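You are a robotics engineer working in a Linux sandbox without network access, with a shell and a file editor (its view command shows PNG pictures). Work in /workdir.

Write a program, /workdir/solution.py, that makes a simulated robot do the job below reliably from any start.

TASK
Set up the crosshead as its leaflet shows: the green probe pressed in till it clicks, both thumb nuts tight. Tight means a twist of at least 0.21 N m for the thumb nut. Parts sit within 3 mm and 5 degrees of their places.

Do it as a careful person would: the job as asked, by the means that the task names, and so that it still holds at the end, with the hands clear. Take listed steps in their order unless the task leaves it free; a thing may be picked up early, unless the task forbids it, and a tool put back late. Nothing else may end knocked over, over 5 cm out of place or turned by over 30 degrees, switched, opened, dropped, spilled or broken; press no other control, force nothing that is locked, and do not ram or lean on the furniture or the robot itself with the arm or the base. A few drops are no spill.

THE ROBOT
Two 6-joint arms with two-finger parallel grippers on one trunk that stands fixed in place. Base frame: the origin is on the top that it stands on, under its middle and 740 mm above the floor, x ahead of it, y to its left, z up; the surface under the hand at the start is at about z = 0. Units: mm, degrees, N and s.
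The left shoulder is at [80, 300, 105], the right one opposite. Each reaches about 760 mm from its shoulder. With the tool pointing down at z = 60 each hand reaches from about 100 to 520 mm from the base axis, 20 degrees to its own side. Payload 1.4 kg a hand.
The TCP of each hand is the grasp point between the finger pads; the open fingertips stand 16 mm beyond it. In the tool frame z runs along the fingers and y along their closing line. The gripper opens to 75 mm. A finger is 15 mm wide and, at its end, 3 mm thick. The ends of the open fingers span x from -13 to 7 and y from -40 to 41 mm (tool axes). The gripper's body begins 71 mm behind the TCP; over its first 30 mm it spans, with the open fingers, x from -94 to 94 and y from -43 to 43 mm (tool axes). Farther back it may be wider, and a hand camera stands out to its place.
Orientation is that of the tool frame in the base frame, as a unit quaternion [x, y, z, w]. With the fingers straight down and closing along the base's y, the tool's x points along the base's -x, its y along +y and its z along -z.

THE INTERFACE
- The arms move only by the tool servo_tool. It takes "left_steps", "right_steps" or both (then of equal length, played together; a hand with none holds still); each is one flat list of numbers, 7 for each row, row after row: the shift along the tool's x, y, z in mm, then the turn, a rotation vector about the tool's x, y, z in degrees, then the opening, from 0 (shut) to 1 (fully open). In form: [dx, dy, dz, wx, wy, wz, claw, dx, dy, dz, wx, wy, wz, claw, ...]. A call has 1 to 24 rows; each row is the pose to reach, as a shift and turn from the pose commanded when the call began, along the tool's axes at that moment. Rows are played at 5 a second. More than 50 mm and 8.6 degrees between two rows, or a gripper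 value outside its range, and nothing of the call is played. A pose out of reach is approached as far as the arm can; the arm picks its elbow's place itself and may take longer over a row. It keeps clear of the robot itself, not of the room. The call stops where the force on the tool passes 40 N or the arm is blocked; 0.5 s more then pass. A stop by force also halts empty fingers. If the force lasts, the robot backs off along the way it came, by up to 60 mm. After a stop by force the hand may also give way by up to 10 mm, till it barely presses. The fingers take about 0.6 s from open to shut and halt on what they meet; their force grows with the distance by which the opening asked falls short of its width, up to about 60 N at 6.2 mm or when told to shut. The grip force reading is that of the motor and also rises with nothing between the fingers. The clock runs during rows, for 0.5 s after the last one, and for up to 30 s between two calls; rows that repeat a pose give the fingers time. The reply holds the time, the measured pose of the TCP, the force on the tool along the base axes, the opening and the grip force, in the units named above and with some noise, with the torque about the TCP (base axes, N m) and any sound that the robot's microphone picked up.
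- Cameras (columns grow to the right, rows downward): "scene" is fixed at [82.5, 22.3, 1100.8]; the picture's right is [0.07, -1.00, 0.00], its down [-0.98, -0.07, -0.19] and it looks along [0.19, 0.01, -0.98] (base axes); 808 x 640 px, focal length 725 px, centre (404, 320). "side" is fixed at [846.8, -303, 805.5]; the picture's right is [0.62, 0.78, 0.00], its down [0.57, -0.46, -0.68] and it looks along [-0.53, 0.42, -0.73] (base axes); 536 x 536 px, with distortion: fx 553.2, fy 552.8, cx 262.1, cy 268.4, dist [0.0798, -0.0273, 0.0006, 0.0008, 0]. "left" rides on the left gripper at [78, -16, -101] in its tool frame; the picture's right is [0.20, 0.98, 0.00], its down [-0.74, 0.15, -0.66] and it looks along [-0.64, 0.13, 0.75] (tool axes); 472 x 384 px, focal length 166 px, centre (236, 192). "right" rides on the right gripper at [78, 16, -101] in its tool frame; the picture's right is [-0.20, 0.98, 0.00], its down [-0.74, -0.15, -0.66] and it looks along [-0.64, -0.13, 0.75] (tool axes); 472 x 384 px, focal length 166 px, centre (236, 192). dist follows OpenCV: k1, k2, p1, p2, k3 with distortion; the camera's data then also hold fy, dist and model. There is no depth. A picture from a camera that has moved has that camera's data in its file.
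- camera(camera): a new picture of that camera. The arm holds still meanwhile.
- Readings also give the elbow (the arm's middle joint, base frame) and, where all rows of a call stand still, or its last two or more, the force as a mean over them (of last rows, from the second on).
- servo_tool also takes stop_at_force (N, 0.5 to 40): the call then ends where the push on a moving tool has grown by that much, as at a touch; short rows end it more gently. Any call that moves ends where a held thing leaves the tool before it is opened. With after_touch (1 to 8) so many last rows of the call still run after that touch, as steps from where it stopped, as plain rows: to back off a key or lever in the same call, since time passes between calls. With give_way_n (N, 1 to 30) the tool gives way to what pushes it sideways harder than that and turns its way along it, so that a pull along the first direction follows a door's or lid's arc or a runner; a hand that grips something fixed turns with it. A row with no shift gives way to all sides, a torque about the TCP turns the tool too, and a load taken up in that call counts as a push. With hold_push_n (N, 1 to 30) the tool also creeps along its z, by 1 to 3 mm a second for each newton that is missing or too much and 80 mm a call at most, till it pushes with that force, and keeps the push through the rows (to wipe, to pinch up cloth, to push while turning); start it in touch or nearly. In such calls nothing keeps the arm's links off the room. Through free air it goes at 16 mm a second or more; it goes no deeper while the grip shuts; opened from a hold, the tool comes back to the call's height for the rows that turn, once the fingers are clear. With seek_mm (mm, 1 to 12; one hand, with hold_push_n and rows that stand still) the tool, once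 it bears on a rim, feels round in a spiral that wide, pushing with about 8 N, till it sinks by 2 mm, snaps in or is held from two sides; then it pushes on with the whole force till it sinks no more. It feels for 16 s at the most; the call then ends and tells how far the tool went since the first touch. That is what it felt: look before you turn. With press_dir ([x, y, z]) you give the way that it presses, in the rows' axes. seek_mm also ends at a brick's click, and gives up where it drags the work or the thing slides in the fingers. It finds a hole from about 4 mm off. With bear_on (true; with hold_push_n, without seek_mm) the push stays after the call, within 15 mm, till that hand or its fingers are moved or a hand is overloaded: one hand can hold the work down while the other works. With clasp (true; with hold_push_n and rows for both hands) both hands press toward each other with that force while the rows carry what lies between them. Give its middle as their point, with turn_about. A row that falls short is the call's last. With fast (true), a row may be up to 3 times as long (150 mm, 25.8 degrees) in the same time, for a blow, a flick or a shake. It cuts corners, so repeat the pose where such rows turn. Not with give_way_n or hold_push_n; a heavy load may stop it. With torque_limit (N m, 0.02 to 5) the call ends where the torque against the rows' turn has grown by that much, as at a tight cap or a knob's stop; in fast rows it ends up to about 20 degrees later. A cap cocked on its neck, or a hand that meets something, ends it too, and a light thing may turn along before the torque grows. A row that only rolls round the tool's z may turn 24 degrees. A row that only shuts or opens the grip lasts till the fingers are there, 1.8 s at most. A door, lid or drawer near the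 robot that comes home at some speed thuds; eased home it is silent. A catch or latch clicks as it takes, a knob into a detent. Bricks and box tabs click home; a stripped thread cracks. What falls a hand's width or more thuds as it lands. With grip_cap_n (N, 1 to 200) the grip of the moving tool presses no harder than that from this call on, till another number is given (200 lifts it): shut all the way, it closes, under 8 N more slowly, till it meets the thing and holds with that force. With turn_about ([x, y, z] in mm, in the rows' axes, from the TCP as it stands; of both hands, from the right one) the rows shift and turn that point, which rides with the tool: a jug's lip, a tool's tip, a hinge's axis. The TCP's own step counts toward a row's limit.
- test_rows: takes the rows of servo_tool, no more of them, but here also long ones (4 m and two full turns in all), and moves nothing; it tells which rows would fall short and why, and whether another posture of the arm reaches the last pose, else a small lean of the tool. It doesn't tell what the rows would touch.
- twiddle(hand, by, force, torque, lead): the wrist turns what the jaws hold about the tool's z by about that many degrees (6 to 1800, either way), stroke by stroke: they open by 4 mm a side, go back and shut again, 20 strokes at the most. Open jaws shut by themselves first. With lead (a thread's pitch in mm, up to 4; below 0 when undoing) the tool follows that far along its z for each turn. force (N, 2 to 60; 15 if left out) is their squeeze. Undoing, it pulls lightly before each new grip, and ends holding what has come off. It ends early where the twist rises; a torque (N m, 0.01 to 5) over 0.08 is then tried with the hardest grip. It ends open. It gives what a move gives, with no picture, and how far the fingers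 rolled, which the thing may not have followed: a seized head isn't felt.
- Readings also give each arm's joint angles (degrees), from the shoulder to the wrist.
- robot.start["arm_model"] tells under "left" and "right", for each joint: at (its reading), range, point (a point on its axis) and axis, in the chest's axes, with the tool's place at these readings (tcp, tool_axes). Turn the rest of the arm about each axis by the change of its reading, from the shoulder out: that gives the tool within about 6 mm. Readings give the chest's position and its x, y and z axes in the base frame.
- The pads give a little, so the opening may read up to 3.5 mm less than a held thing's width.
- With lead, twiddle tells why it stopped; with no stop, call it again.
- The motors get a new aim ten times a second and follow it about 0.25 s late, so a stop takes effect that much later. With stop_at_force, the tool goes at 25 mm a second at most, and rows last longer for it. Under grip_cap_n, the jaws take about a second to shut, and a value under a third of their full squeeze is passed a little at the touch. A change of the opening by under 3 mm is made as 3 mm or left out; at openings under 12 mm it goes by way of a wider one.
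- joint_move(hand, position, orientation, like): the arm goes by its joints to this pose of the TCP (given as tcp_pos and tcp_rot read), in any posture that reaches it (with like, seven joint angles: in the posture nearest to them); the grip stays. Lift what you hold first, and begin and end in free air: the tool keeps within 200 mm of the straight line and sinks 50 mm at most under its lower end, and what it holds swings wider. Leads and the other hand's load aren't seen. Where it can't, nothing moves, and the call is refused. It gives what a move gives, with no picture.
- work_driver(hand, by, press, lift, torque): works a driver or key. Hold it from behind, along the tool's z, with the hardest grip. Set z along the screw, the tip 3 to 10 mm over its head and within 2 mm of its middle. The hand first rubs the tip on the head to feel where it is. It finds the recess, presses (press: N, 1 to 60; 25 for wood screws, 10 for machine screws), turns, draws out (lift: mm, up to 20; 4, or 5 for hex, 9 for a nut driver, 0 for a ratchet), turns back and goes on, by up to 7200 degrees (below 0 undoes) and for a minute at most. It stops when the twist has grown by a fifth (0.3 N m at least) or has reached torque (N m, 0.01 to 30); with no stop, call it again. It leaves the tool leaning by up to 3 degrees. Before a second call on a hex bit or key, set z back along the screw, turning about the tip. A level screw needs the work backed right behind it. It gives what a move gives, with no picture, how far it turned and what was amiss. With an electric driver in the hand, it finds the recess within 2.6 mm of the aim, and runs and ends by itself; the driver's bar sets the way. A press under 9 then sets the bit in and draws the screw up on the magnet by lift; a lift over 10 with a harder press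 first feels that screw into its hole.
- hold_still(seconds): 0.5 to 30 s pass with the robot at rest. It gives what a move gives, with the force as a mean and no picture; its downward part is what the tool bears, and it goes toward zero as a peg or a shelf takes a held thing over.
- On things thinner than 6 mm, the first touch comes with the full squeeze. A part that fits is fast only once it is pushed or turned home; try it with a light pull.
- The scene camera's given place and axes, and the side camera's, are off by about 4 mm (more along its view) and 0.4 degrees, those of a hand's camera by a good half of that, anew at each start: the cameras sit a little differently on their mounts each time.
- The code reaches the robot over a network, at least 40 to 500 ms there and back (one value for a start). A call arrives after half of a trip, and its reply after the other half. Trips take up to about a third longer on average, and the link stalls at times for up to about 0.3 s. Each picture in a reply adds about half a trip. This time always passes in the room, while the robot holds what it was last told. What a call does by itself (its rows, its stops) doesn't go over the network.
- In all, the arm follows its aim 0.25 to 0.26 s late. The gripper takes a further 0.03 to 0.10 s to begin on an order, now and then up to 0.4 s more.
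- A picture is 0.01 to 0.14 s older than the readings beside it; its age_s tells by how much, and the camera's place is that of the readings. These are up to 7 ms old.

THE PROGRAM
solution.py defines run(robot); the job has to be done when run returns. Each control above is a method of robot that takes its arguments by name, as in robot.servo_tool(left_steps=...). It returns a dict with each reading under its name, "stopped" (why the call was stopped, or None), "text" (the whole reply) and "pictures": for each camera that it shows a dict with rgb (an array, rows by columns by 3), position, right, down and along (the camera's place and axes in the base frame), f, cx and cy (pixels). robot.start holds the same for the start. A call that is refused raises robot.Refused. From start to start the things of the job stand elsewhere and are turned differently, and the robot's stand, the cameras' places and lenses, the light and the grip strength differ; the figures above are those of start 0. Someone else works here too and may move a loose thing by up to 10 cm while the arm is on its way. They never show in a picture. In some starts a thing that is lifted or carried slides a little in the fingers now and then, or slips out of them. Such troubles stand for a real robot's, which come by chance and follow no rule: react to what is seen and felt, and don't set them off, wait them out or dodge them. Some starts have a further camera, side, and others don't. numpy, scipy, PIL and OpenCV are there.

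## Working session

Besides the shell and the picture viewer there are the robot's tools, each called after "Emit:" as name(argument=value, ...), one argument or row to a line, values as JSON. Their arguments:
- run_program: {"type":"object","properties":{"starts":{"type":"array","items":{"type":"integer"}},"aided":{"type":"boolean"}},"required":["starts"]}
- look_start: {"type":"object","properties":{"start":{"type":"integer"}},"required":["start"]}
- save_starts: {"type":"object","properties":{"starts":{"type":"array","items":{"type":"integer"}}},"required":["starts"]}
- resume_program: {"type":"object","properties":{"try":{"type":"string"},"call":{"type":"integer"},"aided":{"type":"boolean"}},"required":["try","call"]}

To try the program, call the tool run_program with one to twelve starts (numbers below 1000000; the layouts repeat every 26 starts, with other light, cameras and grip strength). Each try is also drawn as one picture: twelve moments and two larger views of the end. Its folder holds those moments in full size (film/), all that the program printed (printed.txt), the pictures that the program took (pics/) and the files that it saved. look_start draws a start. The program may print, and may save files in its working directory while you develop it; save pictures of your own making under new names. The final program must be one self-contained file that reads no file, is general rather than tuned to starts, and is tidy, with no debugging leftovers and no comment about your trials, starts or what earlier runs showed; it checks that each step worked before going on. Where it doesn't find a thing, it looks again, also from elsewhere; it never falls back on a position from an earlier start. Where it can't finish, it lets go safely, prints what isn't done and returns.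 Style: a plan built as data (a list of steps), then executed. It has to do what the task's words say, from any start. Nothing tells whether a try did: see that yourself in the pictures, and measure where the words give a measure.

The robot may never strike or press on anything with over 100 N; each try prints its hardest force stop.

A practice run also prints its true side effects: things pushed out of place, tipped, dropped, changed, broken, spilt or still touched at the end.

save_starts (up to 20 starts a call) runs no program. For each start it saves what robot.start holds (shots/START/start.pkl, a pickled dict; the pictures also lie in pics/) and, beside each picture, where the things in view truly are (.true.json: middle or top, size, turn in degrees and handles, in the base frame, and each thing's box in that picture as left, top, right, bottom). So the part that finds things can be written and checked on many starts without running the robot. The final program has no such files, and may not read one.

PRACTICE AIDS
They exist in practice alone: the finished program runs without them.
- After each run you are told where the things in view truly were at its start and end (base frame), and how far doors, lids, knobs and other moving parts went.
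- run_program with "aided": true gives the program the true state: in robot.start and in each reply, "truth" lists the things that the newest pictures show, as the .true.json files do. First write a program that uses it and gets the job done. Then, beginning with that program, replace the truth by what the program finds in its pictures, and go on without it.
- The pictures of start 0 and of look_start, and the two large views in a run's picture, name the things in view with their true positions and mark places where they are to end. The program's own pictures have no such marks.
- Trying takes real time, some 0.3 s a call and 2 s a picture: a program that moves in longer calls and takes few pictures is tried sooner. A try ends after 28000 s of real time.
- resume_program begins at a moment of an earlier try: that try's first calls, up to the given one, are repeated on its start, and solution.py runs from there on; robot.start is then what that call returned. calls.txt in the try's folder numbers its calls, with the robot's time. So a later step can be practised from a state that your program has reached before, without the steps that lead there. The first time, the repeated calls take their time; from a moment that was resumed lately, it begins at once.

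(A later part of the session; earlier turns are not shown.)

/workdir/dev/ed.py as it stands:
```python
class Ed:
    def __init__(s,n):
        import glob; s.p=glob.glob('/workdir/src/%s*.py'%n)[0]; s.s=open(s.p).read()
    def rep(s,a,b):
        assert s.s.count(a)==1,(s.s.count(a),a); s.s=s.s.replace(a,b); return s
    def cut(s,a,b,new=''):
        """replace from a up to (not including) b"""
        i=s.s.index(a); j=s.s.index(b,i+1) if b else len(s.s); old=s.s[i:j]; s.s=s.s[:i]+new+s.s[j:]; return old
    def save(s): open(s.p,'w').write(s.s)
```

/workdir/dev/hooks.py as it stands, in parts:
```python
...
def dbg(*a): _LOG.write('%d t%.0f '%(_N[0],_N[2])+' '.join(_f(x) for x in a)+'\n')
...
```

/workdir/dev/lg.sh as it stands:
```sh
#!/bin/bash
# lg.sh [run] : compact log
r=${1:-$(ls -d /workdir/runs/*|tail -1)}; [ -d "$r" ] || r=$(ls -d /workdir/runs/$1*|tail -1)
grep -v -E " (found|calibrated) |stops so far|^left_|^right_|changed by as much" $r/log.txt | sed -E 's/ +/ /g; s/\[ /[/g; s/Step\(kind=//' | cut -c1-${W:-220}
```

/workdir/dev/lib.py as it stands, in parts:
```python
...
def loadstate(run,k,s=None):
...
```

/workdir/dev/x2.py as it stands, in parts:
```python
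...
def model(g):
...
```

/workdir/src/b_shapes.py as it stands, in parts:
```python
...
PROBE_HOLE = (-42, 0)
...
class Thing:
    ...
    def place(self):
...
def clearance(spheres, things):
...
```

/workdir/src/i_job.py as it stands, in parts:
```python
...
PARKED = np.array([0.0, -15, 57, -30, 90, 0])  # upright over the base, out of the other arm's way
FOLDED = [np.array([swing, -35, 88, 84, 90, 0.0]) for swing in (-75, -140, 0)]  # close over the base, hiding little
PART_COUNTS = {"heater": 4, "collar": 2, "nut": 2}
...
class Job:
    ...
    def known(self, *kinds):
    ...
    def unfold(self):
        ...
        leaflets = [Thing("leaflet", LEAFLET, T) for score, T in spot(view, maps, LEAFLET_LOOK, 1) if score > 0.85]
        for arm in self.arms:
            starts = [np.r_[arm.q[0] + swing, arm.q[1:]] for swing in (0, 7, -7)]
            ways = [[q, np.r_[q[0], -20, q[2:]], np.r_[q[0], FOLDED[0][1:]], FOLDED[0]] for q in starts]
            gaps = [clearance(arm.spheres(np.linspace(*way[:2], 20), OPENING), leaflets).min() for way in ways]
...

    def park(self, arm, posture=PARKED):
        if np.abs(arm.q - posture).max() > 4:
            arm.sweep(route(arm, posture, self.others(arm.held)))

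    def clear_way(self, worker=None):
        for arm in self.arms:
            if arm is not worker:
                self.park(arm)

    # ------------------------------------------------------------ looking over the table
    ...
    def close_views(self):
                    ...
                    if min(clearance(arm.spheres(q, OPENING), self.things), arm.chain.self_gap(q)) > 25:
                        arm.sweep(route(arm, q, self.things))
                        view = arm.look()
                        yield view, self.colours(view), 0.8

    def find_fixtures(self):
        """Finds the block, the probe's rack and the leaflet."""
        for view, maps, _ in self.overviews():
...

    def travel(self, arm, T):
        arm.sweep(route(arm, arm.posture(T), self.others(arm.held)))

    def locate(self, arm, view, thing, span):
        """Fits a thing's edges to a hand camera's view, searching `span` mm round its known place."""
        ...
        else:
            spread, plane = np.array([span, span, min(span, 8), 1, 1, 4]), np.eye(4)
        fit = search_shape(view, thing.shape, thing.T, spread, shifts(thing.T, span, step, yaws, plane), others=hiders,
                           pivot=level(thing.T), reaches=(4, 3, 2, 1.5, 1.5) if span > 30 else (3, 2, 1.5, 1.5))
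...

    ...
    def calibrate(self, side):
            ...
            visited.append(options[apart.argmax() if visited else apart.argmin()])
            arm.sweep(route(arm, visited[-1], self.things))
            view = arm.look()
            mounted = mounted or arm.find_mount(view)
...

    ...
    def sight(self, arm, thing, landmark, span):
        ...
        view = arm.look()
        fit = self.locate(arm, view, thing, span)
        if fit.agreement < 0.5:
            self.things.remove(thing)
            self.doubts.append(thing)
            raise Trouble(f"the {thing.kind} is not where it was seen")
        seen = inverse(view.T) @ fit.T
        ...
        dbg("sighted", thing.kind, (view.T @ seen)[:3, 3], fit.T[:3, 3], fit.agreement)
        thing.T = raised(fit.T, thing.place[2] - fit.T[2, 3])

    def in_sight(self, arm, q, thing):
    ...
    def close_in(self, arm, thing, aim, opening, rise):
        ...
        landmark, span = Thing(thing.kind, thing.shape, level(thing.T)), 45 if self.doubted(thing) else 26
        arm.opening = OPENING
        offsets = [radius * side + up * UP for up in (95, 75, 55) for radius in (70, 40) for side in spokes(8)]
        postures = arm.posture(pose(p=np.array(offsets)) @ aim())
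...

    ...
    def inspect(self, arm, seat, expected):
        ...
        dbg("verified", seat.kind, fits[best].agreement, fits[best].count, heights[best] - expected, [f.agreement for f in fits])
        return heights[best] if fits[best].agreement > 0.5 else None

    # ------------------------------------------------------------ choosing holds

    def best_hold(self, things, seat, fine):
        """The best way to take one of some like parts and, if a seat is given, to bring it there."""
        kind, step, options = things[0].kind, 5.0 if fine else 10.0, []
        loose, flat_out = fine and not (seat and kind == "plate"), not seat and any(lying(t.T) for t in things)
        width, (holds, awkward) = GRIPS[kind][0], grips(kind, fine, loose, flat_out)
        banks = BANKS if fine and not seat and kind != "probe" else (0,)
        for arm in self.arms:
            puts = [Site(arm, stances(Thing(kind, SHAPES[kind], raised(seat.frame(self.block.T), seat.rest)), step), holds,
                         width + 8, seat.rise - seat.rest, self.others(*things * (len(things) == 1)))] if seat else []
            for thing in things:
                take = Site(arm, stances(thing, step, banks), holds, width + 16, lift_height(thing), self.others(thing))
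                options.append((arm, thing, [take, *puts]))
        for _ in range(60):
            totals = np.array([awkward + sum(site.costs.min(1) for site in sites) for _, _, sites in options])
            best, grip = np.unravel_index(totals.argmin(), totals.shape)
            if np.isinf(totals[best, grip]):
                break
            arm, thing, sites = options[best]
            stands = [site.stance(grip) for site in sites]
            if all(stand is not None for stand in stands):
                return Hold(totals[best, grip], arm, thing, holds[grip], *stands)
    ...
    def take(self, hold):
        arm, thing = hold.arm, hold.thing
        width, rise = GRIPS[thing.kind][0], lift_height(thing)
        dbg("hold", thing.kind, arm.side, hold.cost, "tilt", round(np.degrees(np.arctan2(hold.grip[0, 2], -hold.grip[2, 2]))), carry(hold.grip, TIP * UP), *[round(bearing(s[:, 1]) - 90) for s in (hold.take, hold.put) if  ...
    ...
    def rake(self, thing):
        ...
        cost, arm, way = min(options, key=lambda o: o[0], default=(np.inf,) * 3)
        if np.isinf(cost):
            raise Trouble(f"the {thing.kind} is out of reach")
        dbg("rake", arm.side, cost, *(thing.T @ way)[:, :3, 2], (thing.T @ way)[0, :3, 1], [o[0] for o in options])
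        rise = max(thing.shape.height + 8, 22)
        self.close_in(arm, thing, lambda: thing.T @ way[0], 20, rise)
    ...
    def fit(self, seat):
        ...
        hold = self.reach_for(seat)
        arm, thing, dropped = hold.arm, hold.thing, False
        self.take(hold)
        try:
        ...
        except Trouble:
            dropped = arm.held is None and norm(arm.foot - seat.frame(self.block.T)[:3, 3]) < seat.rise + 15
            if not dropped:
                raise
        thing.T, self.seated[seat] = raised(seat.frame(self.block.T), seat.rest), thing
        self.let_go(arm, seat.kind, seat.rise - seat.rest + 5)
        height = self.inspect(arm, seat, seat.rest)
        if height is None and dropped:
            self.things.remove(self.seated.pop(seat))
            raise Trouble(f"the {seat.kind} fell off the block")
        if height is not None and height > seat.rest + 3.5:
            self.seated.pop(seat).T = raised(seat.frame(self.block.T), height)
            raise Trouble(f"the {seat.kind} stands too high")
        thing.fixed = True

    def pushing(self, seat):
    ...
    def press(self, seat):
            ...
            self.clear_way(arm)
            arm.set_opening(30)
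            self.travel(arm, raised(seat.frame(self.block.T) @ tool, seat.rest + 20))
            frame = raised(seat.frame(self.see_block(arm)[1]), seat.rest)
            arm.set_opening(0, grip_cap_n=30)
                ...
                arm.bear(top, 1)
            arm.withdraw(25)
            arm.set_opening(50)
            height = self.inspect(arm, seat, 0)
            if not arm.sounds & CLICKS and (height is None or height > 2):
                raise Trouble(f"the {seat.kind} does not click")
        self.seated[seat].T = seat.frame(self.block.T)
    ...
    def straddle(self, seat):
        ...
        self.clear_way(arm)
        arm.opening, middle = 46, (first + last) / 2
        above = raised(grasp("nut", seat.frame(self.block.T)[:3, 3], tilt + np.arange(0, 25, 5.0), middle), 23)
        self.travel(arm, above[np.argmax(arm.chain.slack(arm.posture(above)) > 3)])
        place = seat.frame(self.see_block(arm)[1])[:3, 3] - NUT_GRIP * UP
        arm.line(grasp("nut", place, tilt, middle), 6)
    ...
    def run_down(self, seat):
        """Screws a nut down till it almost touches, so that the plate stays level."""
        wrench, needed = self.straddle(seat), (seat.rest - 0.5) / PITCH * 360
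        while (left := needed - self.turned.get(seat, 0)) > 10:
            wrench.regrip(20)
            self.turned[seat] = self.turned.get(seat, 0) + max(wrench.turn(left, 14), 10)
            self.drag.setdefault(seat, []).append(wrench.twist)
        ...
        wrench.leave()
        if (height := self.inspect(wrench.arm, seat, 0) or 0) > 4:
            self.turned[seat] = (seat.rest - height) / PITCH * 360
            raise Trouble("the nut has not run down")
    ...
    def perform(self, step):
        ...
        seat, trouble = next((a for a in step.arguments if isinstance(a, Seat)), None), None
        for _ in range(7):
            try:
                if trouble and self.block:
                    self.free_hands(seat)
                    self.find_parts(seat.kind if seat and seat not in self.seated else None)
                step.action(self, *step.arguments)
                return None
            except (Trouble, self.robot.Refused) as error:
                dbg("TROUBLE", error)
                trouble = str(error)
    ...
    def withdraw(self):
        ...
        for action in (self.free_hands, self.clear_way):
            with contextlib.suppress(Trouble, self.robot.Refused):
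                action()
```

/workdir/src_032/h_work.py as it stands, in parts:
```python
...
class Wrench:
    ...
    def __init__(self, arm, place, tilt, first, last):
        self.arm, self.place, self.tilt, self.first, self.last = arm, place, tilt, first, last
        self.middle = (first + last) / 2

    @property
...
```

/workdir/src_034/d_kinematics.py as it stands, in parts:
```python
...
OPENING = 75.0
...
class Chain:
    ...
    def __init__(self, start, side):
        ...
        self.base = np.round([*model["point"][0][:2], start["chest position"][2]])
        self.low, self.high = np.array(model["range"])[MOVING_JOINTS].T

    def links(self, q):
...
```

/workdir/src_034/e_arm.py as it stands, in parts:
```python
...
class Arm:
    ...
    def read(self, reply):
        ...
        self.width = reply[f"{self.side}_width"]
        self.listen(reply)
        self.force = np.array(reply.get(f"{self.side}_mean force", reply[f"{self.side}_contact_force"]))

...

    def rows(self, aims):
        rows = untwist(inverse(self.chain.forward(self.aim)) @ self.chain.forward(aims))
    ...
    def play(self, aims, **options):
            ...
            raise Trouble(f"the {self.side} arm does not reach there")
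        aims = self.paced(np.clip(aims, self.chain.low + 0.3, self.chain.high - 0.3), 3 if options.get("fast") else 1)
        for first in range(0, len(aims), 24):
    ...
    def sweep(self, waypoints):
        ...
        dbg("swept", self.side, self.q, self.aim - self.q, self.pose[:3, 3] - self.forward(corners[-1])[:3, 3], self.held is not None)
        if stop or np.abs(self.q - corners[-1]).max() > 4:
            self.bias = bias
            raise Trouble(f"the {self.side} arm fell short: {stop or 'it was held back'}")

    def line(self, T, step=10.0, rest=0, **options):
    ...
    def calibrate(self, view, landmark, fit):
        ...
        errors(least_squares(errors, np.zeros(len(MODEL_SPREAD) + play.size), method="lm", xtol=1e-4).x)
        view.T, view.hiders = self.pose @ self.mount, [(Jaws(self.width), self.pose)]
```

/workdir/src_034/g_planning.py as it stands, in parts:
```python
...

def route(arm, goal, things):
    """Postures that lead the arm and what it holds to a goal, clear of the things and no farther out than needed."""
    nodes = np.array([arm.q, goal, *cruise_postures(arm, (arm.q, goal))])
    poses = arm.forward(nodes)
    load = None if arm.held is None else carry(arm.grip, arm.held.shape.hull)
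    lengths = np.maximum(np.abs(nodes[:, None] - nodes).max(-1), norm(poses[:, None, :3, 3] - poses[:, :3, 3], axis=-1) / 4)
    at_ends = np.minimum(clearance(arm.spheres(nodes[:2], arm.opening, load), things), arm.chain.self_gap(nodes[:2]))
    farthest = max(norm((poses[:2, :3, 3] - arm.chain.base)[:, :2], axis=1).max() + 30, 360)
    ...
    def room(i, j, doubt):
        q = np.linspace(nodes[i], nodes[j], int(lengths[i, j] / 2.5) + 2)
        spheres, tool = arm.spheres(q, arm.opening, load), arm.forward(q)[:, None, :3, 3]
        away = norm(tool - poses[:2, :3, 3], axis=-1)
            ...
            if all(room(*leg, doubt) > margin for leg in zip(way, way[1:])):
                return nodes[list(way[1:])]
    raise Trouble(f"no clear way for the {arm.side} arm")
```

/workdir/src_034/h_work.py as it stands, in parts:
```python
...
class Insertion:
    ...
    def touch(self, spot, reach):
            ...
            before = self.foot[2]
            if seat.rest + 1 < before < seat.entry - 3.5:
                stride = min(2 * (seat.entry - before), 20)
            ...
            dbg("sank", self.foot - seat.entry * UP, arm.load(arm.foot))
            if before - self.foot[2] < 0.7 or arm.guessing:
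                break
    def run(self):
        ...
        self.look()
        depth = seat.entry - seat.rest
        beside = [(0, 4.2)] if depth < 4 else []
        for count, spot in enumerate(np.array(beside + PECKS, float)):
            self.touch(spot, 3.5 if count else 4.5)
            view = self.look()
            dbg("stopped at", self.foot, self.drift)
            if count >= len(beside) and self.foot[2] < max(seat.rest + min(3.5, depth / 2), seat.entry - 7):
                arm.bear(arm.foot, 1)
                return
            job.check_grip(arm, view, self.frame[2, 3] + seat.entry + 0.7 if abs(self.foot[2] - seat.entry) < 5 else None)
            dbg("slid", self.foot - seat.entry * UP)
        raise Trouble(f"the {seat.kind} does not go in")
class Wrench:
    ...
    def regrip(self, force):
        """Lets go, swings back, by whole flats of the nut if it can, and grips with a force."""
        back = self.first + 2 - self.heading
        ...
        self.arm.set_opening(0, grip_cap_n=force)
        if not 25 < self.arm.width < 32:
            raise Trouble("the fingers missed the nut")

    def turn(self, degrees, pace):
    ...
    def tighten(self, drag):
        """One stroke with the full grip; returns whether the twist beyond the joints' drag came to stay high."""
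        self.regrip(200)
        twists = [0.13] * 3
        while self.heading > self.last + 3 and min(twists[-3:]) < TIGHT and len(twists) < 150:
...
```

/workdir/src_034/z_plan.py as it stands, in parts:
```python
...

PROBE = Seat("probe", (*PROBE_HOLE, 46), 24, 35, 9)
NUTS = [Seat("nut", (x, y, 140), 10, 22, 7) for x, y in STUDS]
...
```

```bash
cd /workdir/dev; R=/workdir/runs/034_start17; ls $R/pics | grep -E "^(33[5-9]|34|35|36)" | grep png | tr '\n' ' '; python - <<'E'
from lib import *
job=loadstate('034_start17',16); arm=job.arms[0]
print([(t.kind,t.place.round().tolist()) for t in job.things if t.fixed])
for q in ([-2.01,43.48,46.68,83.88,90.15,15.01],[6.93,43.49,63.79,66.93,90.38,23.72]):
    q=np.array(q); print(arm.forward(q)[:3,3],(arm.forward(q)@arm.mount)[:3,3],clearance(arm.spheres(q,58),job.known('die','carrier')))
T=raised(arm.forward(q),-22); q=arm.posture(T); S=arm.spheres(q,58); print(q,T[:3,3],(T@arm.mount)[:3,3],clearance(S,job.known('die','carrier')),clearance(S,job.known('block')))
print(arm.chain.links(arm.joints(q))[:3])
E
```

```text
337_left.png 339_left.png 346_left.png 348_left.png 350_left.png 362_left.png 366_left.png 369_left.png [('post', [0.0, 0.0, 0.0]), ('base', [60.0, 300.0, 0.0]), ('base', [60.0, -300.0, 0.0]), ('block', [319.0, 221.0, 0.0]), ('rack', [461.0, 0.0, 0.0]), ('leaflet', [566.0, 260.0, 0.0]), ('carrier', [319.0, 221.0, 90.0]), ('sleeve', [319.0, 221.0, 40.0]), ('guider', [319.0, 221.0, 69.0]), ('die', [319.0, 221.0, 104.0]), ('heater', [359.0, 181.0, 33.0]), ('probe', [277.0, 221.0, 46.0]), ('heater', [359.0, 261.0, 32.0]), ('heater', [279.0, 261.0, 32.0]), ('heater', [279.0, 181.0, 33.0]), ('ring', [319.0, 221.0, 80.0])]
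[481.26 300.72 113.51] [405.16 264.78 206.19] 40.0
[484.57 228.14  38.97] [408.62 193.03 132.1 ] 22.317198303838413
[ 6.92 44.04 67.86 62.26 90.38 23.72] [484.57 228.14  16.97] [408.62 193.03 110.1 ] 0.3171983038383974 0.3171983038383974
(array([ 79.85, 297.57, 105.  ]), array([265.15, 274.86, 291.67]), array([512.79, 244.52, 254.54]))
```

```bash
cd /workdir/dev; R=/workdir/runs/034_start17/pics; python sheet.py 3 1 $R/346_left.png $R/348_left.png $R/350_left.png $R/362_left.png $R/366_left.png $R/369_left.png; ls $R | wc -l; ls $R | grep png | sed -n '60,100p' | tr '\n' ' '
```

```text
280
229_left.png 231_left.png 233_left.png 241_left.png 246_left.png 248_left.png 250_left.png 257_left.png 259_left.png 261_left.png 269_left.png 274_left.png 277_left.png 279_left.png 288_left.png 290_left.png 292_left.png 300_left.png 305_left.png 307_left.png 309_left.png 316_left.png 319_left.png 321_left.png 330_left.png 334_left.png 337_left.png 339_left.png 346_left.png 348_left.png 350_left.png 362_left.png 366_left.png 369_left.png 383_left.png 385_left.png 387_left.png 394_left.png 397_left.png 399_left.png 410_left.png 
```

View /workdir/tmp/a.png

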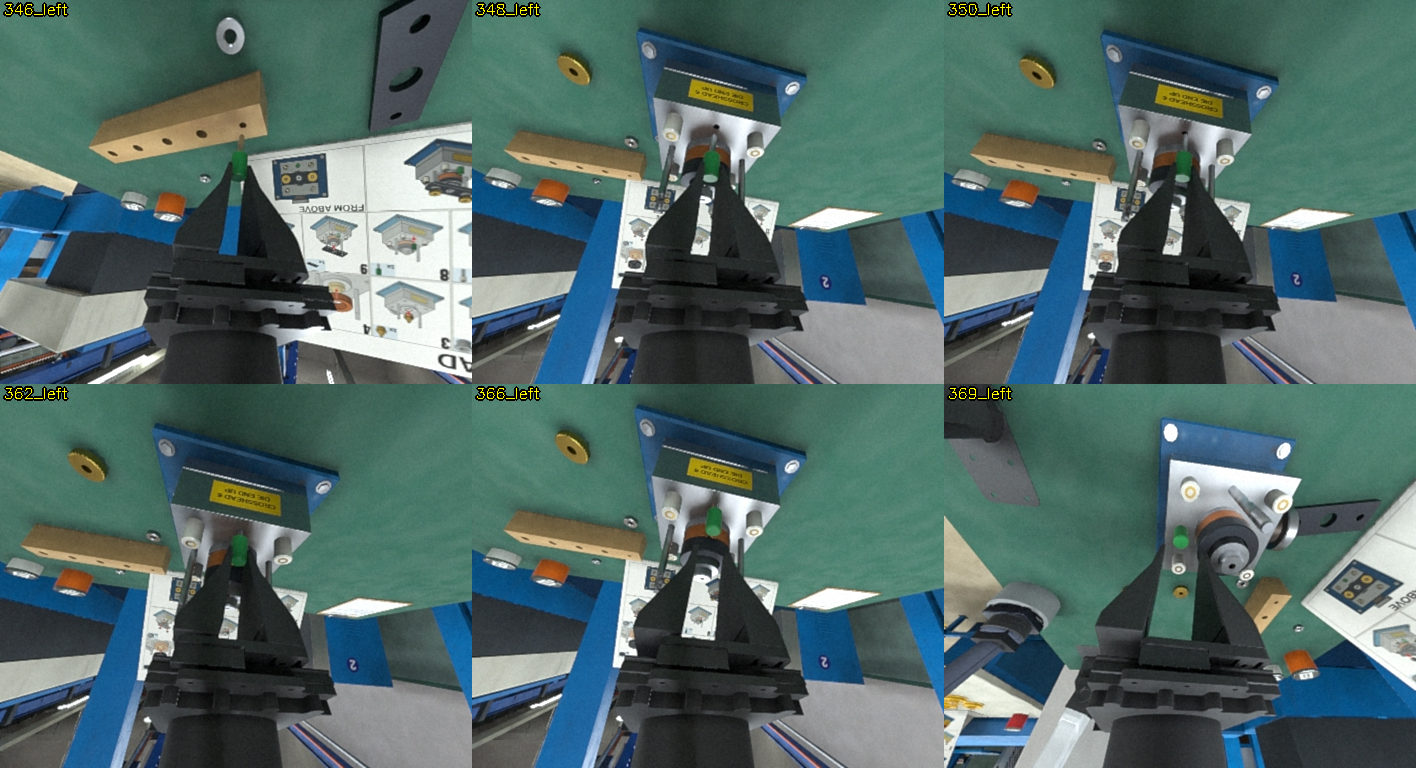

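```bash
cd /workdir/dev; R=/workdir/runs/034_start17/pics; python sheet.py 3 1 $R/383_left.png $R/385_left.png $R/387_left.png; python - <<'E'
from lib import *
job=loadstate('034_start17',16); arm=job.arms[0]; arm.opening=75
print(arm.q,arm.pose[:3,3])
goal=np.array([-2.01,43.48,46.68,83.88,90.15,15.01])
w=route(arm,goal,job.things); print(w)
c=np.array([arm.q,*w])
for a,b in zip(c,c[1:]):
    q=np.linspace(a,b,12); print(arm.forward(q)[:,:3,3].round().tolist()); print(clearance(arm.spheres(q,75),job.known('die','carrier')), clearance(arm.spheres(q,75),job.things))
E
```

```text
[ 28.53  -8.88 110.69  74.81  89.13 -62.95] [273.39 220.77 135.19]
[[-2.01 43.48 46.68 83.88 90.15 15.01]]
[[273.0, 221.0, 135.0], [292.0, 222.0, 142.0], [310.0, 223.0, 147.0], [329.0, 226.0, 151.0], [349.0, 230.0, 152.0], [368.0, 236.0, 151.0], [388.0, 243.0, 149.0], [408.0, 251.0, 145.0], [427.0, 261.0, 140.0], [446.0, 272.0, 132.0], [464.0, 286.0, 124.0], [481.0, 301.0, 114.0]]
[-6.16  1.83 19.39 15.33  3.72 11.02 24.99 40.   40.   40.   40.   40.  ] [-6.16  1.83 19.39 13.74  3.72 11.02 24.99 40.   40.   40.   40.   40.  ]
```

View /workdir/tmp/a.png

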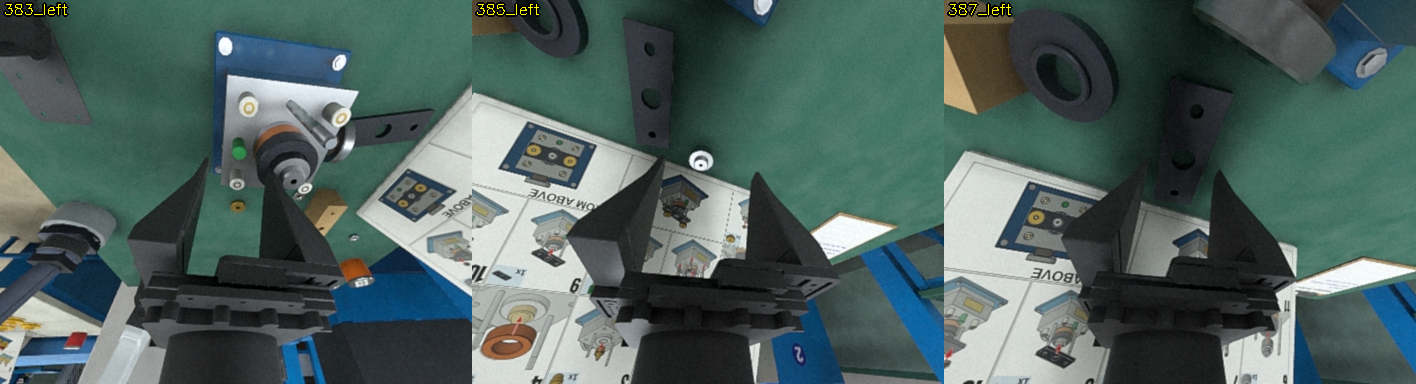

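```bash
cd /workdir/dev; R=/workdir/runs/034_start11; W=170 ./lg.sh $R | grep -B1 -E "TROUBLE" | grep -v "^--" | cut -c1-170 | tail -32; grep calibrated $R/log.txt | grep left | tail -1; python - <<'E'
from lib import *
job=loadstate('034_start11',6); arm=job.arms[0]; print(arm.chain.low,arm.chain.high,arm.offsets,arm.gains)
E
cat /workdir/runs/03[2-4]_start*/log.txt | grep -E "locate [a-z]+ agree" | grep -v block | awk '{print $5,$7}' | python3 -c "
import sys,collections,numpy as np
d=collections.defaultdict(list)
for l in sys.stdin: k,a=l.split(); d[k].append(float(a))
for k,v in d.items(): print(k,len(v),np.sort(v)[:22].tolist())"
```

```text
5 t19 swept left [0.04 -14.69 56.85 -29.94 90.97 0.94] [0.53 0.14 -0.11 0.43 0.13 0.66] [2.88 1.97 -0.32] False
5 t19 TROUBLE the left arm fell short: stopped in row 22 (left hand): the arm was blocked; the commanded pose is now the measured one
9 t32 swept left [0.51 -14.27 56.02 -29.2 90.55 2.09] [0.95 0.23 -0.28 0.44 0.25 1.68] [4.5 -1.47 0.52] False
9 t32 TROUBLE the left arm fell short: stopped in row 22 (left hand): the arm was blocked; the commanded pose is now the measured one
32 t91 swept left [41.06 32.66 46.5 74.57 44.11 -75. ] [-0.19 0.24 0.19 6.2 -0.45 -0.15] [18.75 -13.4 8.32] False
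32 t91 TROUBLE the left arm fell short: it was held back
106 t226 swept left [6.72 47.08 48.79 73.92 58.94 81.93] [-0.14 0. -0.25 6.65 -0.34 -0.02] [17.02 -8.61 -0.94] False
106 t226 TROUBLE the left arm fell short: it was held back
114 t252 swept left [6.08 47.15 50.7 74.09 59.74 82.78] [-0.04 0.57 -1.86 8.37 -0.45 -0.05] [13.67 -1.39 -11.42] False
114 t252 TROUBLE the left arm fell short: it was held back
122 t281 swept left [6.7 47.48 49.94 74.07 59.55 83.58] [-0.11 0.32 -1.58 8.39 -0.17 -0.18] [14.83 -7.02 -10.3 ] False
122 t281 TROUBLE the left arm fell short: it was held back
130 t309 swept left [5.81 47.36 50.58 74.03 59.49 83.09] [0.29 0.66 -2.42 8.43 -0.35 -0. ] [15.21 0.18 -11.88] False
130 t309 TROUBLE the left arm fell short: it was held back
139 t336 swept left [7.96 47.09 48.86 74. 62.87 85.18] [0.09 0.3 -1.14 8.74 -0.12 0.07] [16.54 -10.34 -9.7 ] False
139 t336 TROUBLE the left arm fell short: it was held back
149 t366 swept left [8.7 46.77 47.3 73.82 65.15 86.08] [0.14 0.52 -0.38 9.29 0.03 0.34] [20.95 -11.8 -4.78] False
149 t366 TROUBLE the left arm fell short: it was held back
157 t394 swept left [5.75 47.77 49.81 73.96 59.26 83.21] [0.05 0.04 -1.46 8.5 -0.5 -0.19] [17.97 0.04 -11.14] False
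157 t394 TROUBLE the left arm fell short: it was held back
48 t132 calibrated left True [-1.48  1.04  0.76  6.53 -2.14  0.49] [ 0.23 -0.41  0.57 -0.17  0.34 -0.39] [38.75 10.76 -3.06  1.02 -0.14  0.37] [ 77.23 -16.66 -96.78]
[-148.  -88.    2.  -88.    2. -118.] [173. 118. 175.  88. 178. 118.] [-1.52  0.76  0.57  6.83 -2.18  0.54] [1. 1. 1. 1. 1. 1.]
sleeve 56 [0.05, 0.64, 0.64, 0.71, 0.72, 0.74, 0.74, 0.76, 0.77, 0.78, 0.79, 0.8, 0.8, 0.81, 0.82, 0.82, 0.82, 0.82, 0.82, 0.83, 0.83, 0.84]
guider 46 [0.01, 0.63, 0.69, 0.7, 0.73, 0.77, 0.78, 0.79, 0.8, 0.8, 0.81, 0.82, 0.82, 0.82, 0.83, 0.83, 0.83, 0.84, 0.84, 0.84, 0.84, 0.85]
ring 55 [0.04, 0.09, 0.39, 0.66, 0.67, 0.68, 0.71, 0.71, 0.71, 0.71, 0.72, 0.72, 0.72, 0.72, 0.72, 0.74, 0.75, 0.76, 0.76, 0.76, 0.76, 0.77]
carrier 46 [0.5, 0.59, 0.6, 0.6, 0.65, 0.66, 0.66, 0.66, 0.68, 0.68, 0.7, 0.72, 0.72, 0.73, 0.74, 0.74, 0.75, 0.77, 0.77, 0.78, 0.78, 0.79]
die 46 [0.85, 0.85, 0.86, 0.86, 0.86, 0.86, 0.88, 0.88, 0.88, 0.89, 0.89, 0.9, 0.9, 0.9, 0.91, 0.92, 0.93, 0.93, 0.93, 0.94, 0.94, 0.94]
heater 198 [0.0, 0.0, 0.08, 0.09, 0.13, 0.13, 0.16, 0.17, 0.17, 0.19, 0.21, 0.22, 0.22, 0.23, 0.27, 0.28, 0.29, 0.29, 0.32, 0.42, 0.42, 0.44]
probe 60 [0.27, 0.28, 0.73, 0.76, 0.77, 0.78, 0.82, 0.82, 0.82, 0.83, 0.85, 0.85, 0.85, 0.85, 0.86, 0.86, 0.86, 0.86, 0.87, 0.87, 0.88, 0.88]
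plate 21 [0.64, 0.71, 0.79, 0.81, 0.83, 0.89, 0.9, 0.9, 0.91, 0.91, 0.92, 0.92, 0.92, 0.92, 0.95, 0.96, 0.96, 0.97, 0.98, 0.98, 1.0]
collar 48 [0.02, 0.08, 0.34, 0.37, 0.39, 0.4, 0.5, 0.51, 0.69, 0.69, 0.73, 0.8, 0.8, 0.81, 0.82, 0.83, 0.83, 0.84, 0.86, 0.87, 0.88, 0.88]
nut 46 [0.84, 0.85, 0.87, 0.88, 0.88, 0.9, 0.9, 0.91, 0.91, 0.92, 0.93, 0.93, 0.93, 0.93, 0.95, 0.95, 0.95, 0.96, 0.96, 0.96, 0.96, 0.97]
```

```bash
cd /workdir/dev; cat > t46.py <<'E'
import glob,re,numpy as np
np.set_printoptions(precision=1,suppress=True,linewidth=200)
rows=[]
def arr(s): return np.array(s.split(),float)
for f in sorted(glob.glob('/workdir/runs/0[23][0-9]_start*/log.txt')):
    L=open(f).read().splitlines(); off={}
    for l in L:
        m=re.search(r'calibrated (left|right) \w+ \[([^\]]*)\]',l)
        if m: off[m[1]]=arr(m[2])
    for l in L:
        m=re.search(r'swept (left|right) \[([^\]]*)\] \[([^\]]*)\]',l)
        if m and m[1] in off and len(off[m[1]])==6:
            q,d=arr(m[2]),arr(m[3]); rows.append((f.split('/')[3],m[1],q,d,off[m[1]]))
print(len(rows))
for r,side,q,d,o in rows:
    if np.abs(d).max()>3: print('STALL',r,side,q,d,o)
for r,side,q,d,o in rows:
    if q[3]+o[3]>79 and abs(q[4]-90)>14 and np.abs(d).max()<3: print('ok',r,side,q,round(q[3]+o[3],1))
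print(np.array([o for r,s,o in {(r,s):(r,s,o) for r,s,_,_,o in rows}.values()]).std(0))
E
python t46.py | cut -c1-170 | awk '/^ok/{n++; if(n>45) next} {print}'
```

```text
1996
STALL 032_start12 left [  1.5  -8.1 110.7  80.2  80.5 105.7] [-0.   1.1 -0.1 -6.9 -1.4  0.3] [-0.5  0.2 -1.4  1.4  0.8  4.9]
STALL 032_start4 right [ 0.4 46.  38.7 81.6 89.4 -0.5] [-0.1 -0.1  4.2 -1.9  0.3  0.1] [ 0.   0.8 -1.2  3.8 -0.1  0.9]
STALL 034_start11 left [ 41.1  32.7  46.5  74.6  44.1 -75. ] [-0.2  0.2  0.2  6.2 -0.5 -0.1] [-1.5  1.   0.8  6.5 -2.1  0.5]
STALL 034_start11 left [ 6.7 47.1 48.8 73.9 58.9 81.9] [-0.1  0.  -0.2  6.7 -0.3 -0. ] [-1.5  1.   0.8  6.5 -2.1  0.5]
STALL 034_start11 left [ 6.1 47.1 50.7 74.1 59.7 82.8] [-0.   0.6 -1.9  8.4 -0.5 -0.1] [-1.5  1.   0.8  6.5 -2.1  0.5]
STALL 034_start11 left [ 6.7 47.5 49.9 74.1 59.5 83.6] [-0.1  0.3 -1.6  8.4 -0.2 -0.2] [-1.5  1.   0.8  6.5 -2.1  0.5]
STALL 034_start11 left [ 5.8 47.4 50.6 74.  59.5 83.1] [ 0.3  0.7 -2.4  8.4 -0.3 -0. ] [-1.5  1.   0.8  6.5 -2.1  0.5]
STALL 034_start11 left [-77.4 -34.6  87.   84.   87.4  -2.8] [ 2.2 -0.4  1.1  2.2  3.1  2.7] [-1.5  1.   0.8  6.5 -2.1  0.5]
STALL 034_start11 left [ 8.  47.1 48.9 74.  62.9 85.2] [ 0.1  0.3 -1.1  8.7 -0.1  0.1] [-1.5  1.   0.8  6.5 -2.1  0.5]
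STALL 034_start11 left [ 8.7 46.8 47.3 73.8 65.2 86.1] [ 0.1  0.5 -0.4  9.3  0.   0.3] [-1.5  1.   0.8  6.5 -2.1  0.5]
STALL 034_start11 left [ 5.8 47.8 49.8 74.  59.3 83.2] [ 0.1  0.  -1.5  8.5 -0.5 -0.2] [-1.5  1.   0.8  6.5 -2.1  0.5]
ok 031_start13 right [ 23.9  32.3  50.5  81.2  41.4 -68.9] 81.0
ok 031_start13 left [ 15.2  28.2  65.7  80.1  39.8 -82. ] 80.6
ok 031_start14 right [-23.6 -11.6 104.8  79.5  40.1 -79.9] 80.4
ok 031_start14 right [ 77.1  34.   61.4  78.5 108.   76.2] 79.4
ok 031_start18 right [ 77.2 -28.9 115.9  78.4 139.1  70.3] 80.6
ok 031_start18 left [17.1 26.1 80.3 84.1 70.  56.1] 85.0
ok 031_start19 right [-112.5    0.7   58.9   79.3  108.9   19.2] 84.0
ok 031_start6 right [-25.3  -9.1 102.5  81.2  40.  -82.7] 80.3
ok 031_start6 left [ 77.   43.2  41.   80.1 138.9  70. ] 83.9
ok 032_start11 right [-24.2 -14.  106.5  80.1  39.8 -80.6] 80.9
ok 032_start12 left [-28.7 -11.1 111.   78.3  39.5 -88.2] 79.7
ok 032_start12 left [ 75.  -36.7 118.9  80.8 138.5  67.5] 82.2
ok 032_start12 left [ 12.    0.4  91.3  84.5  68.9 -82.7] 85.8
ok 032_start13 right [ 24.4  32.8  49.4  81.2  41.6 -68.3] 81.1
ok 032_start13 left [ 14.9  27.8  65.8  80.1  39.9 -82.5] 80.7
ok 032_start14 right [-23.5 -11.5 104.4  79.5  40.  -79.9] 79.8
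ok 032_start14 left [ 77.3  39.   48.3  77.4 138.9  70.7] 79.1
ok 032_start18 right [ 77.2 -29.2 115.8  78.4 139.2  70.2] 80.1
ok 032_start18 left [31.6 23.1 89.7 81.6 61.  58.9] 82.6
ok 032_start19 left [ 71.  -37.5 119.7  77.4 137.   62.3] 79.2
ok 032_start21 right [-25.1 -15.7 107.4  82.3  39.8 -81.8] 81.4
ok 032_start21 left [ 80.2  36.8  52.2  79.  139.7  74.8] 80.3
ok 032_start4 right [ -4.6 -11.5  93.3  81.4  58.7 -59.6] 85.2
ok 032_start4 right [ 42.   -0.9  86.9  75.8 120.7  56.8] 79.6
ok 032_start4 right [ 76.6 -25.8 114.4  76.4 138.7  69.8] 80.2
ok 032_start4 left [ 79.9  38.2  50.1  79.3 139.7  74.3] 80.1
ok 032_start4 right [ 22.1  -0.1  91.5  78.2  72.5 -67.3] 82.0
ok 032_start5 left [-37.6 -27.6 114.8  78.7  41.1 -70.8] 79.5
ok 032_start6 right [-25.3  -9.1 102.4  81.   39.7 -82.3] 79.7
ok 032_start6 left [ 76.9  43.1  41.4  80.  138.9  70.2] 83.8
ok 032_start8 left [-26.7 -26.6 121.3  81.4  39.9 -85.2] 80.9
ok 032_start9 right [ 35.8  36.6  36.1  80.   46.1 -53.1] 81.3
ok 032_start9 right [ 59.   37.5  34.9  78.7 111.3  33.8] 80.0
ok 032_start9 left [ 45.2   7.5  77.3  77.9 121.6  60.2] 81.7
ok 034_start0 right [ 35.2  30.1  64.1  80.   38.8 -77.9] 79.1
ok 034_start0 left [ 23.8   8.   78.6  80.2  73.9 -57. ] 81.7
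ok 034_start0 right [ 80.9  22.4  72.3  81.  116.9 -97. ] 80.0
ok 034_start1 right [ 35.3  31.5  61.5  81.8  37.7 -84.2] 80.6
ok 034_start1 left [ 69.4   4.6  95.9  78.3 140.3  87.9] 79.0
ok 034_start1 left [   1.3   17.1   93.7   83.7   31.9 -108.6] 84.4
ok 034_start11 right [ 14.8 -11.8  96.   79.1  59.5 -63. ] 79.8
ok 034_start11 left [ 84.8  36.9  47.   78.2 143.8  79.7] 84.8
ok 034_start11 left [ 85.2  39.9  44.6  80.6 141.6  80.6] 87.1
ok 034_start15 left [ 24.1   5.6  81.5  77.7  73.  -53.4] 80.8
ok 034_start15 left [ 82.9 -14.7 106.3  76.5 139.4  79.8] 79.6
[0.5 0.5 0.7 1.9 1.7 2.2]
```

```bash
cd /workdir/dev; cat > /tmp/e.py <<'E'
from ed import Ed
e=Ed('d_')
e.rep('''        self.low, self.high = np.array(model["range"])[MOVING_JOINTS].T
''','''        self.range = np.array(model["range"])[MOVING_JOINTS].T
        self.low, self.high = self.range.copy()  # as far as plans may go
''')
e.save()
e=Ed('e_')
e.rep('''np.clip(aims, self.chain.low + 0.3, self.chain.high - 0.3)''','''np.clip(aims, *(self.chain.range + [[0.3], [-0.3]]))''')
e.rep('''        if stop or np.abs(self.q - corners[-1]).max() > 4:
            self.bias = bias
            raise Trouble(f"the {self.side} arm fell short: {stop or 'it was held back'}")
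''','''        lag = corners[-1] - self.q
        if np.abs(lag).max() > (2 if stop else 4):
            self.bias, low, high = bias, self.chain.low, self.chain.high
            stalled = (np.abs(lag) > 4) & ((np.abs(lag) > 3).sum() == 1)
            self.chain.high = np.where(stalled & (lag > 0) & (self.q > high - 16), np.minimum(self.q, high), high)
            self.chain.low = np.where(stalled & (lag < 0) & (self.q < low + 16), np.maximum(self.q, low), low)
            raise Trouble(f"the {self.side} arm fell short: {stop or 'it was held back'}")
''')
e.rep('''    def rows(self, aims):''','''    def body(self, q):
        """The spheres of the arm with its fingers and its load as they are now."""
        if self.held:
            return self.spheres(q, self.width, carry(self.grip, self.held.shape.hull))
        return self.spheres(q, self.opening)

    def rows(self, aims):''')
e.rep('''        view.T, view.hiders = self.pose @ self.mount, [(Jaws(self.width), self.pose)]
''','''        view.T, view.hiders = self.pose @ self.mount, [(Jaws(self.width), self.pose)]
        if len(self.sightings) == 6:
            low, high = self.chain.range + [[-2], [2]] - self.offsets
            self.chain.low, self.chain.high = np.maximum(self.chain.low, low), np.minimum(self.chain.high, high)
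''')
e.rep('''        self.listen(reply)
        self.force''','''        self.listen(reply)
        self.force''')
e.save()
e=Ed('g_')
e.rep('''def route(arm, goal, things):''','''def headroom(arm, q, things):
    """The nearest posture straight above another in which the hand has some room all round."""
    above = arm.posture(pose(p=np.arange(10, 71, 10.0)[:, None] * UP) @ arm.forward(q))
    postures = np.vstack([q, above[np.cumprod(arm.chain.slack(above) > 1.5) > 0]])
    return postures[np.minimum(clearance(arm.body(postures), things), 13).argmax()]


def route(arm, goal, things):''')
e.rep('''    nodes = np.array([arm.q, goal, *cruise_postures(arm, (arm.q, goal))])
    poses = arm.forward(nodes)
    load = None if arm.held is None else carry(arm.grip, arm.held.shape.hull)
''','''    nodes = np.array([arm.q, headroom(arm, goal, things), *cruise_postures(arm, (arm.q, goal))])
    poses = arm.forward(nodes)
''')
e.rep('clearance(arm.spheres(nodes[:2], arm.opening, load), things)','clearance(arm.body(nodes[:2]), things)')
e.rep('arm.spheres(q, arm.opening, load), arm.forward','arm.body(q), arm.forward')
e.rep('''                return nodes[list(way[1:])]
''','''                return [*nodes[list(way[1:])], goal]
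''')
e.save()
e=Ed('i_')
e.rep('np.array([swing, -35, 88, 84, 90, 0.0])','np.array([swing, -35, 88, 81, 90, 0.0])')
e.rep('''    def park(self, arm, posture=PARKED):
        if np.abs(arm.q - posture).max() > 4:
            arm.sweep(route(arm, posture, self.others(arm.held)))

    def clear_way(self, worker=None):
        for arm in self.arms:
            if arm is not worker:
                self.park(arm)
''','''    def move(self, arm, goal, opening=None):
        """Brings an arm to a posture. It first rises to where its fingers have room, and only then sets them."""
        things, before = self.others(arm.held), arm.opening
        arm.opening = max(before, opening or 0)
        above = headroom(arm, arm.q, things)
        arm.opening = before
        if norm(above - arm.q) > 0:
            arm.sweep([above])
        arm.opening = min(opening or before, OPENING)
        arm.sweep(route(arm, goal, things))

    def travel(self, arm, T, opening=None):
        self.move(arm, arm.posture(T), opening)

    def clear_way(self, worker=None, posture=PARKED):
        """Parks the arms that do not work, the one that reaches out farther first."""
        for arm in sorted(self.arms, key=lambda arm: -norm((arm.pose[:3, 3] - arm.chain.base)[:2]) + arm.pose[2, 3]):
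            if arm is not worker and np.abs(arm.q - posture).max() > 4:
                self.move(arm, posture)
''')
e.rep('''            for arm in self.arms:
                self.park(arm, posture)
''','''            self.clear_way(posture=posture)
''')
e.rep('''                        arm.sweep(route(arm, q, self.things))
                        view''','''                        self.move(arm, q)
                        view''')
e.rep('''    def travel(self, arm, T):
        arm.sweep(route(arm, arm.posture(T), self.others(arm.held)))

''','')
e.rep('''            arm.sweep(route(arm, visited[-1], self.things))
''','''            self.move(arm, visited[-1])
''')
e.rep('''            spread, plane = np.array([span, span, min(span, 8), 1, 1, 4]), np.eye(4)
''','''            spread, plane = np.array([span, span, min(span, 8), 1, 1, 4]), view.T if span < 20 else np.eye(4)
''')
e.rep('''        fit = self.locate(arm, view, thing, span)
        if fit.agreement < 0.5:
''','''        fit = self.locate(arm, view, thing, span)
        if fit.agreement < 0.6:
            fit = max(fit, self.locate(arm, view, thing, 1.4 * span + 6), key=lambda f: f.agreement)
        if fit.agreement < 0.52:
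''')
e.rep('''        thing.T = raised(fit.T, thing.place[2] - fit.T[2, 3])
''','''        thing.T, thing.trust = raised(fit.T, thing.place[2] - fit.T[2, 3]), 1.0
''')
e.rep('''        arm.opening = OPENING
        offsets''','''        offsets''')
e.rep('''            arm.sweep(route(arm, q, self.things))
            self.sight(arm, thing, landmark, span)
            span = 7
        arm.opening = min(opening, OPENING)
        self.travel(arm, raised(aim(), rise))
''','''            self.move(arm, q, OPENING)
            self.sight(arm, thing, landmark, span)
            span = 7
        self.travel(arm, raised(aim(), rise), opening)
''')
e.rep('''        return heights[best] if fits[best].agreement > 0.5 else None
''','''        return heights[best] if fits[best].agreement > 0.5 else None

    def height_of(self, arm, seat, expected):
        """How high over its seat the part stands, seen from elsewhere if need be; None if it is not there."""
        height, visited = self.inspect(arm, seat, expected), [arm.q]
        while height is None and len(visited) < 4:
            options = self.viewpoints(arm, seat.frame(self.block.T)[:3, 3] + 15 * UP, (110, 150))
            options = options[norm(options[:, None] - visited, axis=-1).min(1) > 40]
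            if not len(options):
                break
            steepness = -(arm.forward(options) @ arm.mount)[:, 2, 2]
            visited.append(options[np.argmin(norm(options - arm.q, axis=1) - 150 * steepness)])
            self.move(arm, visited[-1], OPENING)
            height = self.inspect(arm, seat, expected)
        return height

    def confirm(self, arm, seat, expected):
        """How high over its seat the part stands; if it is gone, it counts as loose again."""
        height = self.height_of(arm, seat, expected)
        if height is None:
            self.things.remove(self.seated.pop(seat))
            raise Trouble(f"the {seat.kind} is not in its seat")
        return height
''')
e.rep('''        if np.isinf(cost):
            raise Trouble(f"the {thing.kind} is out of reach")
''','''        if np.isinf(cost):
            self.doubts.append(thing)
            raise Trouble(f"the {thing.kind} is out of reach")
''')
e.rep('''        arm, thing, dropped = hold.arm, hold.thing, False
''','''        arm, thing = hold.arm, hold.thing
''')
e.rep('''            dropped = arm.held is None and norm(arm.foot - seat.frame(self.block.T)[:3, 3]) < seat.rise + 15
            if not dropped:
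                raise
''','''            if arm.held or norm(arm.foot - seat.frame(self.block.T)[:3, 3]) > seat.rise + 15:
                raise
''')
e.rep('''        height = self.inspect(arm, seat, seat.rest)
        if height is None and dropped:
            self.things.remove(self.seated.pop(seat))
            raise Trouble(f"the {seat.kind} fell off the block")
        if height is not None and height > seat.rest + 3.5:
''','''        if (height := self.confirm(arm, seat, seat.rest)) > seat.rest + 3.5:
''')
e.rep('''            arm.set_opening(30)
            self.travel(arm, raised(seat.frame(self.block.T) @ tool, seat.rest + 20))
''','''            self.travel(arm, raised(seat.frame(self.block.T) @ tool, seat.rest + 20), 30)
''')
e.rep('''            arm.withdraw(25)
            arm.set_opening(50)
            height = self.inspect(arm, seat, 0)
            if not arm.sounds & CLICKS and (height is None or height > 2):
''','''            arm.withdraw(35)
            arm.set_opening(30)
            if not arm.sounds & CLICKS and self.confirm(arm, seat, 0) > 2:
''')
e.rep('''        arm.opening, middle = 46, (first + last) / 2
''','''        middle = (first + last) / 2
''')
e.rep('''arm.chain.slack(arm.posture(above)) > 3)])
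''','''arm.chain.slack(arm.posture(above)) > 3)], 46)
''')
e.rep('''        wrench, needed = self.straddle(seat), (seat.rest - 0.5) / PITCH * 360
        while (left := needed - self.turned.get(seat, 0)) > 10:
            wrench.regrip(20)
''','''        wrench, needed = self.straddle(seat), (seat.rest - 0.5) / PITCH * 360
        while (left := needed - self.turned.get(seat, 0)) > 10 and wrench.regrip(20):
''')
e.rep('''        if (height := self.inspect(wrench.arm, seat, 0) or 0) > 4:
''','''        if (height := self.confirm(wrench.arm, seat, 0)) > 4:
''')
e.rep('''        for _ in range(7):
            try:
                if trouble and self.block:
                    self.free_hands(seat)
                    self.find_parts(seat.kind if seat and seat not in self.seated else None)
                step.action''','''        for _ in range(10):
            try:
                if trouble and self.block:
                    self.free_hands(seat)
                    if seat and seat not in self.seated:
                        self.find_parts(seat.kind)
                if seat and seat not in self.seated and step.action is not Job.fit:
                    self.fit(seat)
                step.action''')
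e.rep('''        thing.fixed = True
''','''        thing.fixed, self.turned[seat] = True, 0
''')
e.rep('needed - self.turned.get(seat, 0)','needed - self.turned[seat]')
e.rep('self.turned[seat] = self.turned.get(seat, 0) + max','self.turned[seat] += max')
e.rep('''            except (Trouble, self.robot.Refused) as error:
                dbg("TROUBLE", error)''','''            except (Trouble, self.robot.Refused, ValueError) as error:
                dbg("TROUBLE", error, *[__import__("traceback").format_exc()] * isinstance(error, ValueError))''')
e.rep('contextlib.suppress(Trouble, self.robot.Refused)','contextlib.suppress(Trouble, self.robot.Refused, ValueError)')
e.save()
e=Ed('h_')
e.rep('''        """Lets go, swings back, by whole flats of the nut if it can, and grips with a force."""''','''        """Lets go, swings back, by whole flats of the nut if it can, and grips; returns whether it has the nut."""''')
e.rep('''        if not 25 < self.arm.width < 32:
            raise Trouble("the fingers missed the nut")
''','''        return 25 < self.arm.width < 32
''')
e.rep('''        self.regrip(200)
''','''        if not self.regrip(200):
            raise Trouble("the fingers missed the nut")
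''')
e.rep('''        depth = seat.entry - seat.rest
        beside = [(0, 4.2)] if depth < 4 else []
        for count, spot in enumerate(np.array(beside + PECKS, float)):
            self.touch(spot, 3.5 if count else 4.5)
            view = self.look()
            dbg("stopped at", self.foot, self.drift)
            if count >= len(beside) and self.foot[2] < max(seat.rest + min(3.5, depth / 2), seat.entry - 7):
                arm.bear(arm.foot, 1)
                return
            job.check_grip(arm, view, self.frame[2, 3] + seat.entry + 0.7 if abs(self.foot[2] - seat.entry) < 5 else None)
''','''        # A shallow seat shows only by feel: against the height felt in the touch before, the first one beside it.
        shallow, gauged = seat.entry - seat.rest < 4, False
        home = max(min(seat.rest + 3.5, (seat.rest + seat.entry) / 2), seat.entry - 7)
        for count, spot in enumerate(np.array([(0, 4.2)] * shallow + PECKS, float)):
            self.touch(spot, 3.5 if count else 4.5)
            sank = gauged and self.foot[2] < seat.entry - 0.4
            view = self.look()
            dbg("stopped at", self.foot, self.drift)
            if self.foot[2] < seat.rest - 6:
                raise Trouble(f"the {seat.kind} finds nothing to rest on")
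            if sank if shallow else self.foot[2] < home:
                arm.bear(arm.foot, 1)
                return
            gauged = abs(self.foot[2] - seat.entry) < 5
            job.check_grip(arm, view, self.frame[2, 3] + seat.entry + 0.7 if gauged else None)
            gauged &= abs(self.foot[2] - seat.entry - 0.7) < 0.3
''')
e.rep('''if seat.rest + 1 < before < seat.entry - 3.5:''','''if seat.rest + 1 < before < seat.entry - 3.5:''')
e.rep('''            if before - self.foot[2] < 0.7 or arm.guessing:''','''            if before - self.foot[2] < 0.7 or self.foot[2] < seat.rest - 8 or arm.guessing:''')
e.save()
e=Ed('z_'); e.rep('(*PROBE_HOLE, 46), 24, 35, 9)','(*PROBE_HOLE, 46), 24, 35, 15)'); e.save()
E
PYTHONPATH=. python /tmp/e.py; grep -n "self.park\|route(" ../src/i_job.py; cat t6.py | head -60
```

```text
67:        arm.sweep(route(arm, goal, things))
from fake import *
import sys
class Stop(Exception): pass
def make(s):
    things,arms=world(s)
    class R:
        start=start(s); Refused=KeyError
        def test_rows(**k): return dict(text='')
    job=Job(R); job.things=things; job.block=things[0]; P=R.start['pictures']['scene']; v=View(P,camera_pose(P)); job.table=v,np.ones(v.rgb.shape[:2],np.float32)
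    return job
if __name__=='__main__':
  for s in map(int,sys.argv[1:]):
    job=make(s); out=[]; t0=time.time()
    def desc(h): return '%s%d%s(%d)'%(h.arm.side[0].upper(),round(np.degrees(np.arctan2(h.grip[0,2],-h.grip[2,2]))),'' if abs(carry(h.grip,TIP*UP)[0])<5 else '*',h.cost)
    def take(h): out.append('RELAY '+h.thing.kind+desc(h)); h.arm.held,h.arm.grip=h.thing,inverse(h.grip)
    def stop(*a): raise Stop(a)
    job.take=take; job.travel=stop; job.close_in=stop; sd=job.set_down; rk=job.rake
    def set_down(arm,seat):
        try: sd(arm,seat)
        except Stop: out.append('to%s'%arm.held.place.round()); arm.held=None
    def rake(t):
        try: rk(t)
        except Stop as e: a=e.args[0]; T=a[2](); d=unit((t.place-carry(T,TIP*UP))*(1,1,0)); t.T=shifted(t.T,26*d); out.append('RAKE %s %s'%(a[0].side,d[:2]))
    job.set_down=set_down; job.rake=rake
    for step in PLAN:
        if step.action is not Job.fit: continue
        seat=step.arguments[0]
        try: h=job.reach_for(seat)
        except Trouble as e: out.append('!!%s'%e); continue
        if h.cost>12: out.append(seat.kind[:3]+':'+desc(h))
        h.thing.T=seat.frame(job.block.T); h.thing.fixed=True; job.seated[seat]=h.thing
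    for n in NUTS:
        try: a,t,f,l=job.strokes(n); out.append('%s%d/%d'%(a.side[0],t,f-l))
        except (Trouble,KeyError) as e: out.append('!!%s'%e)
    print(s,'%ds'%(time.time()-t0),*out,flush=True)
```

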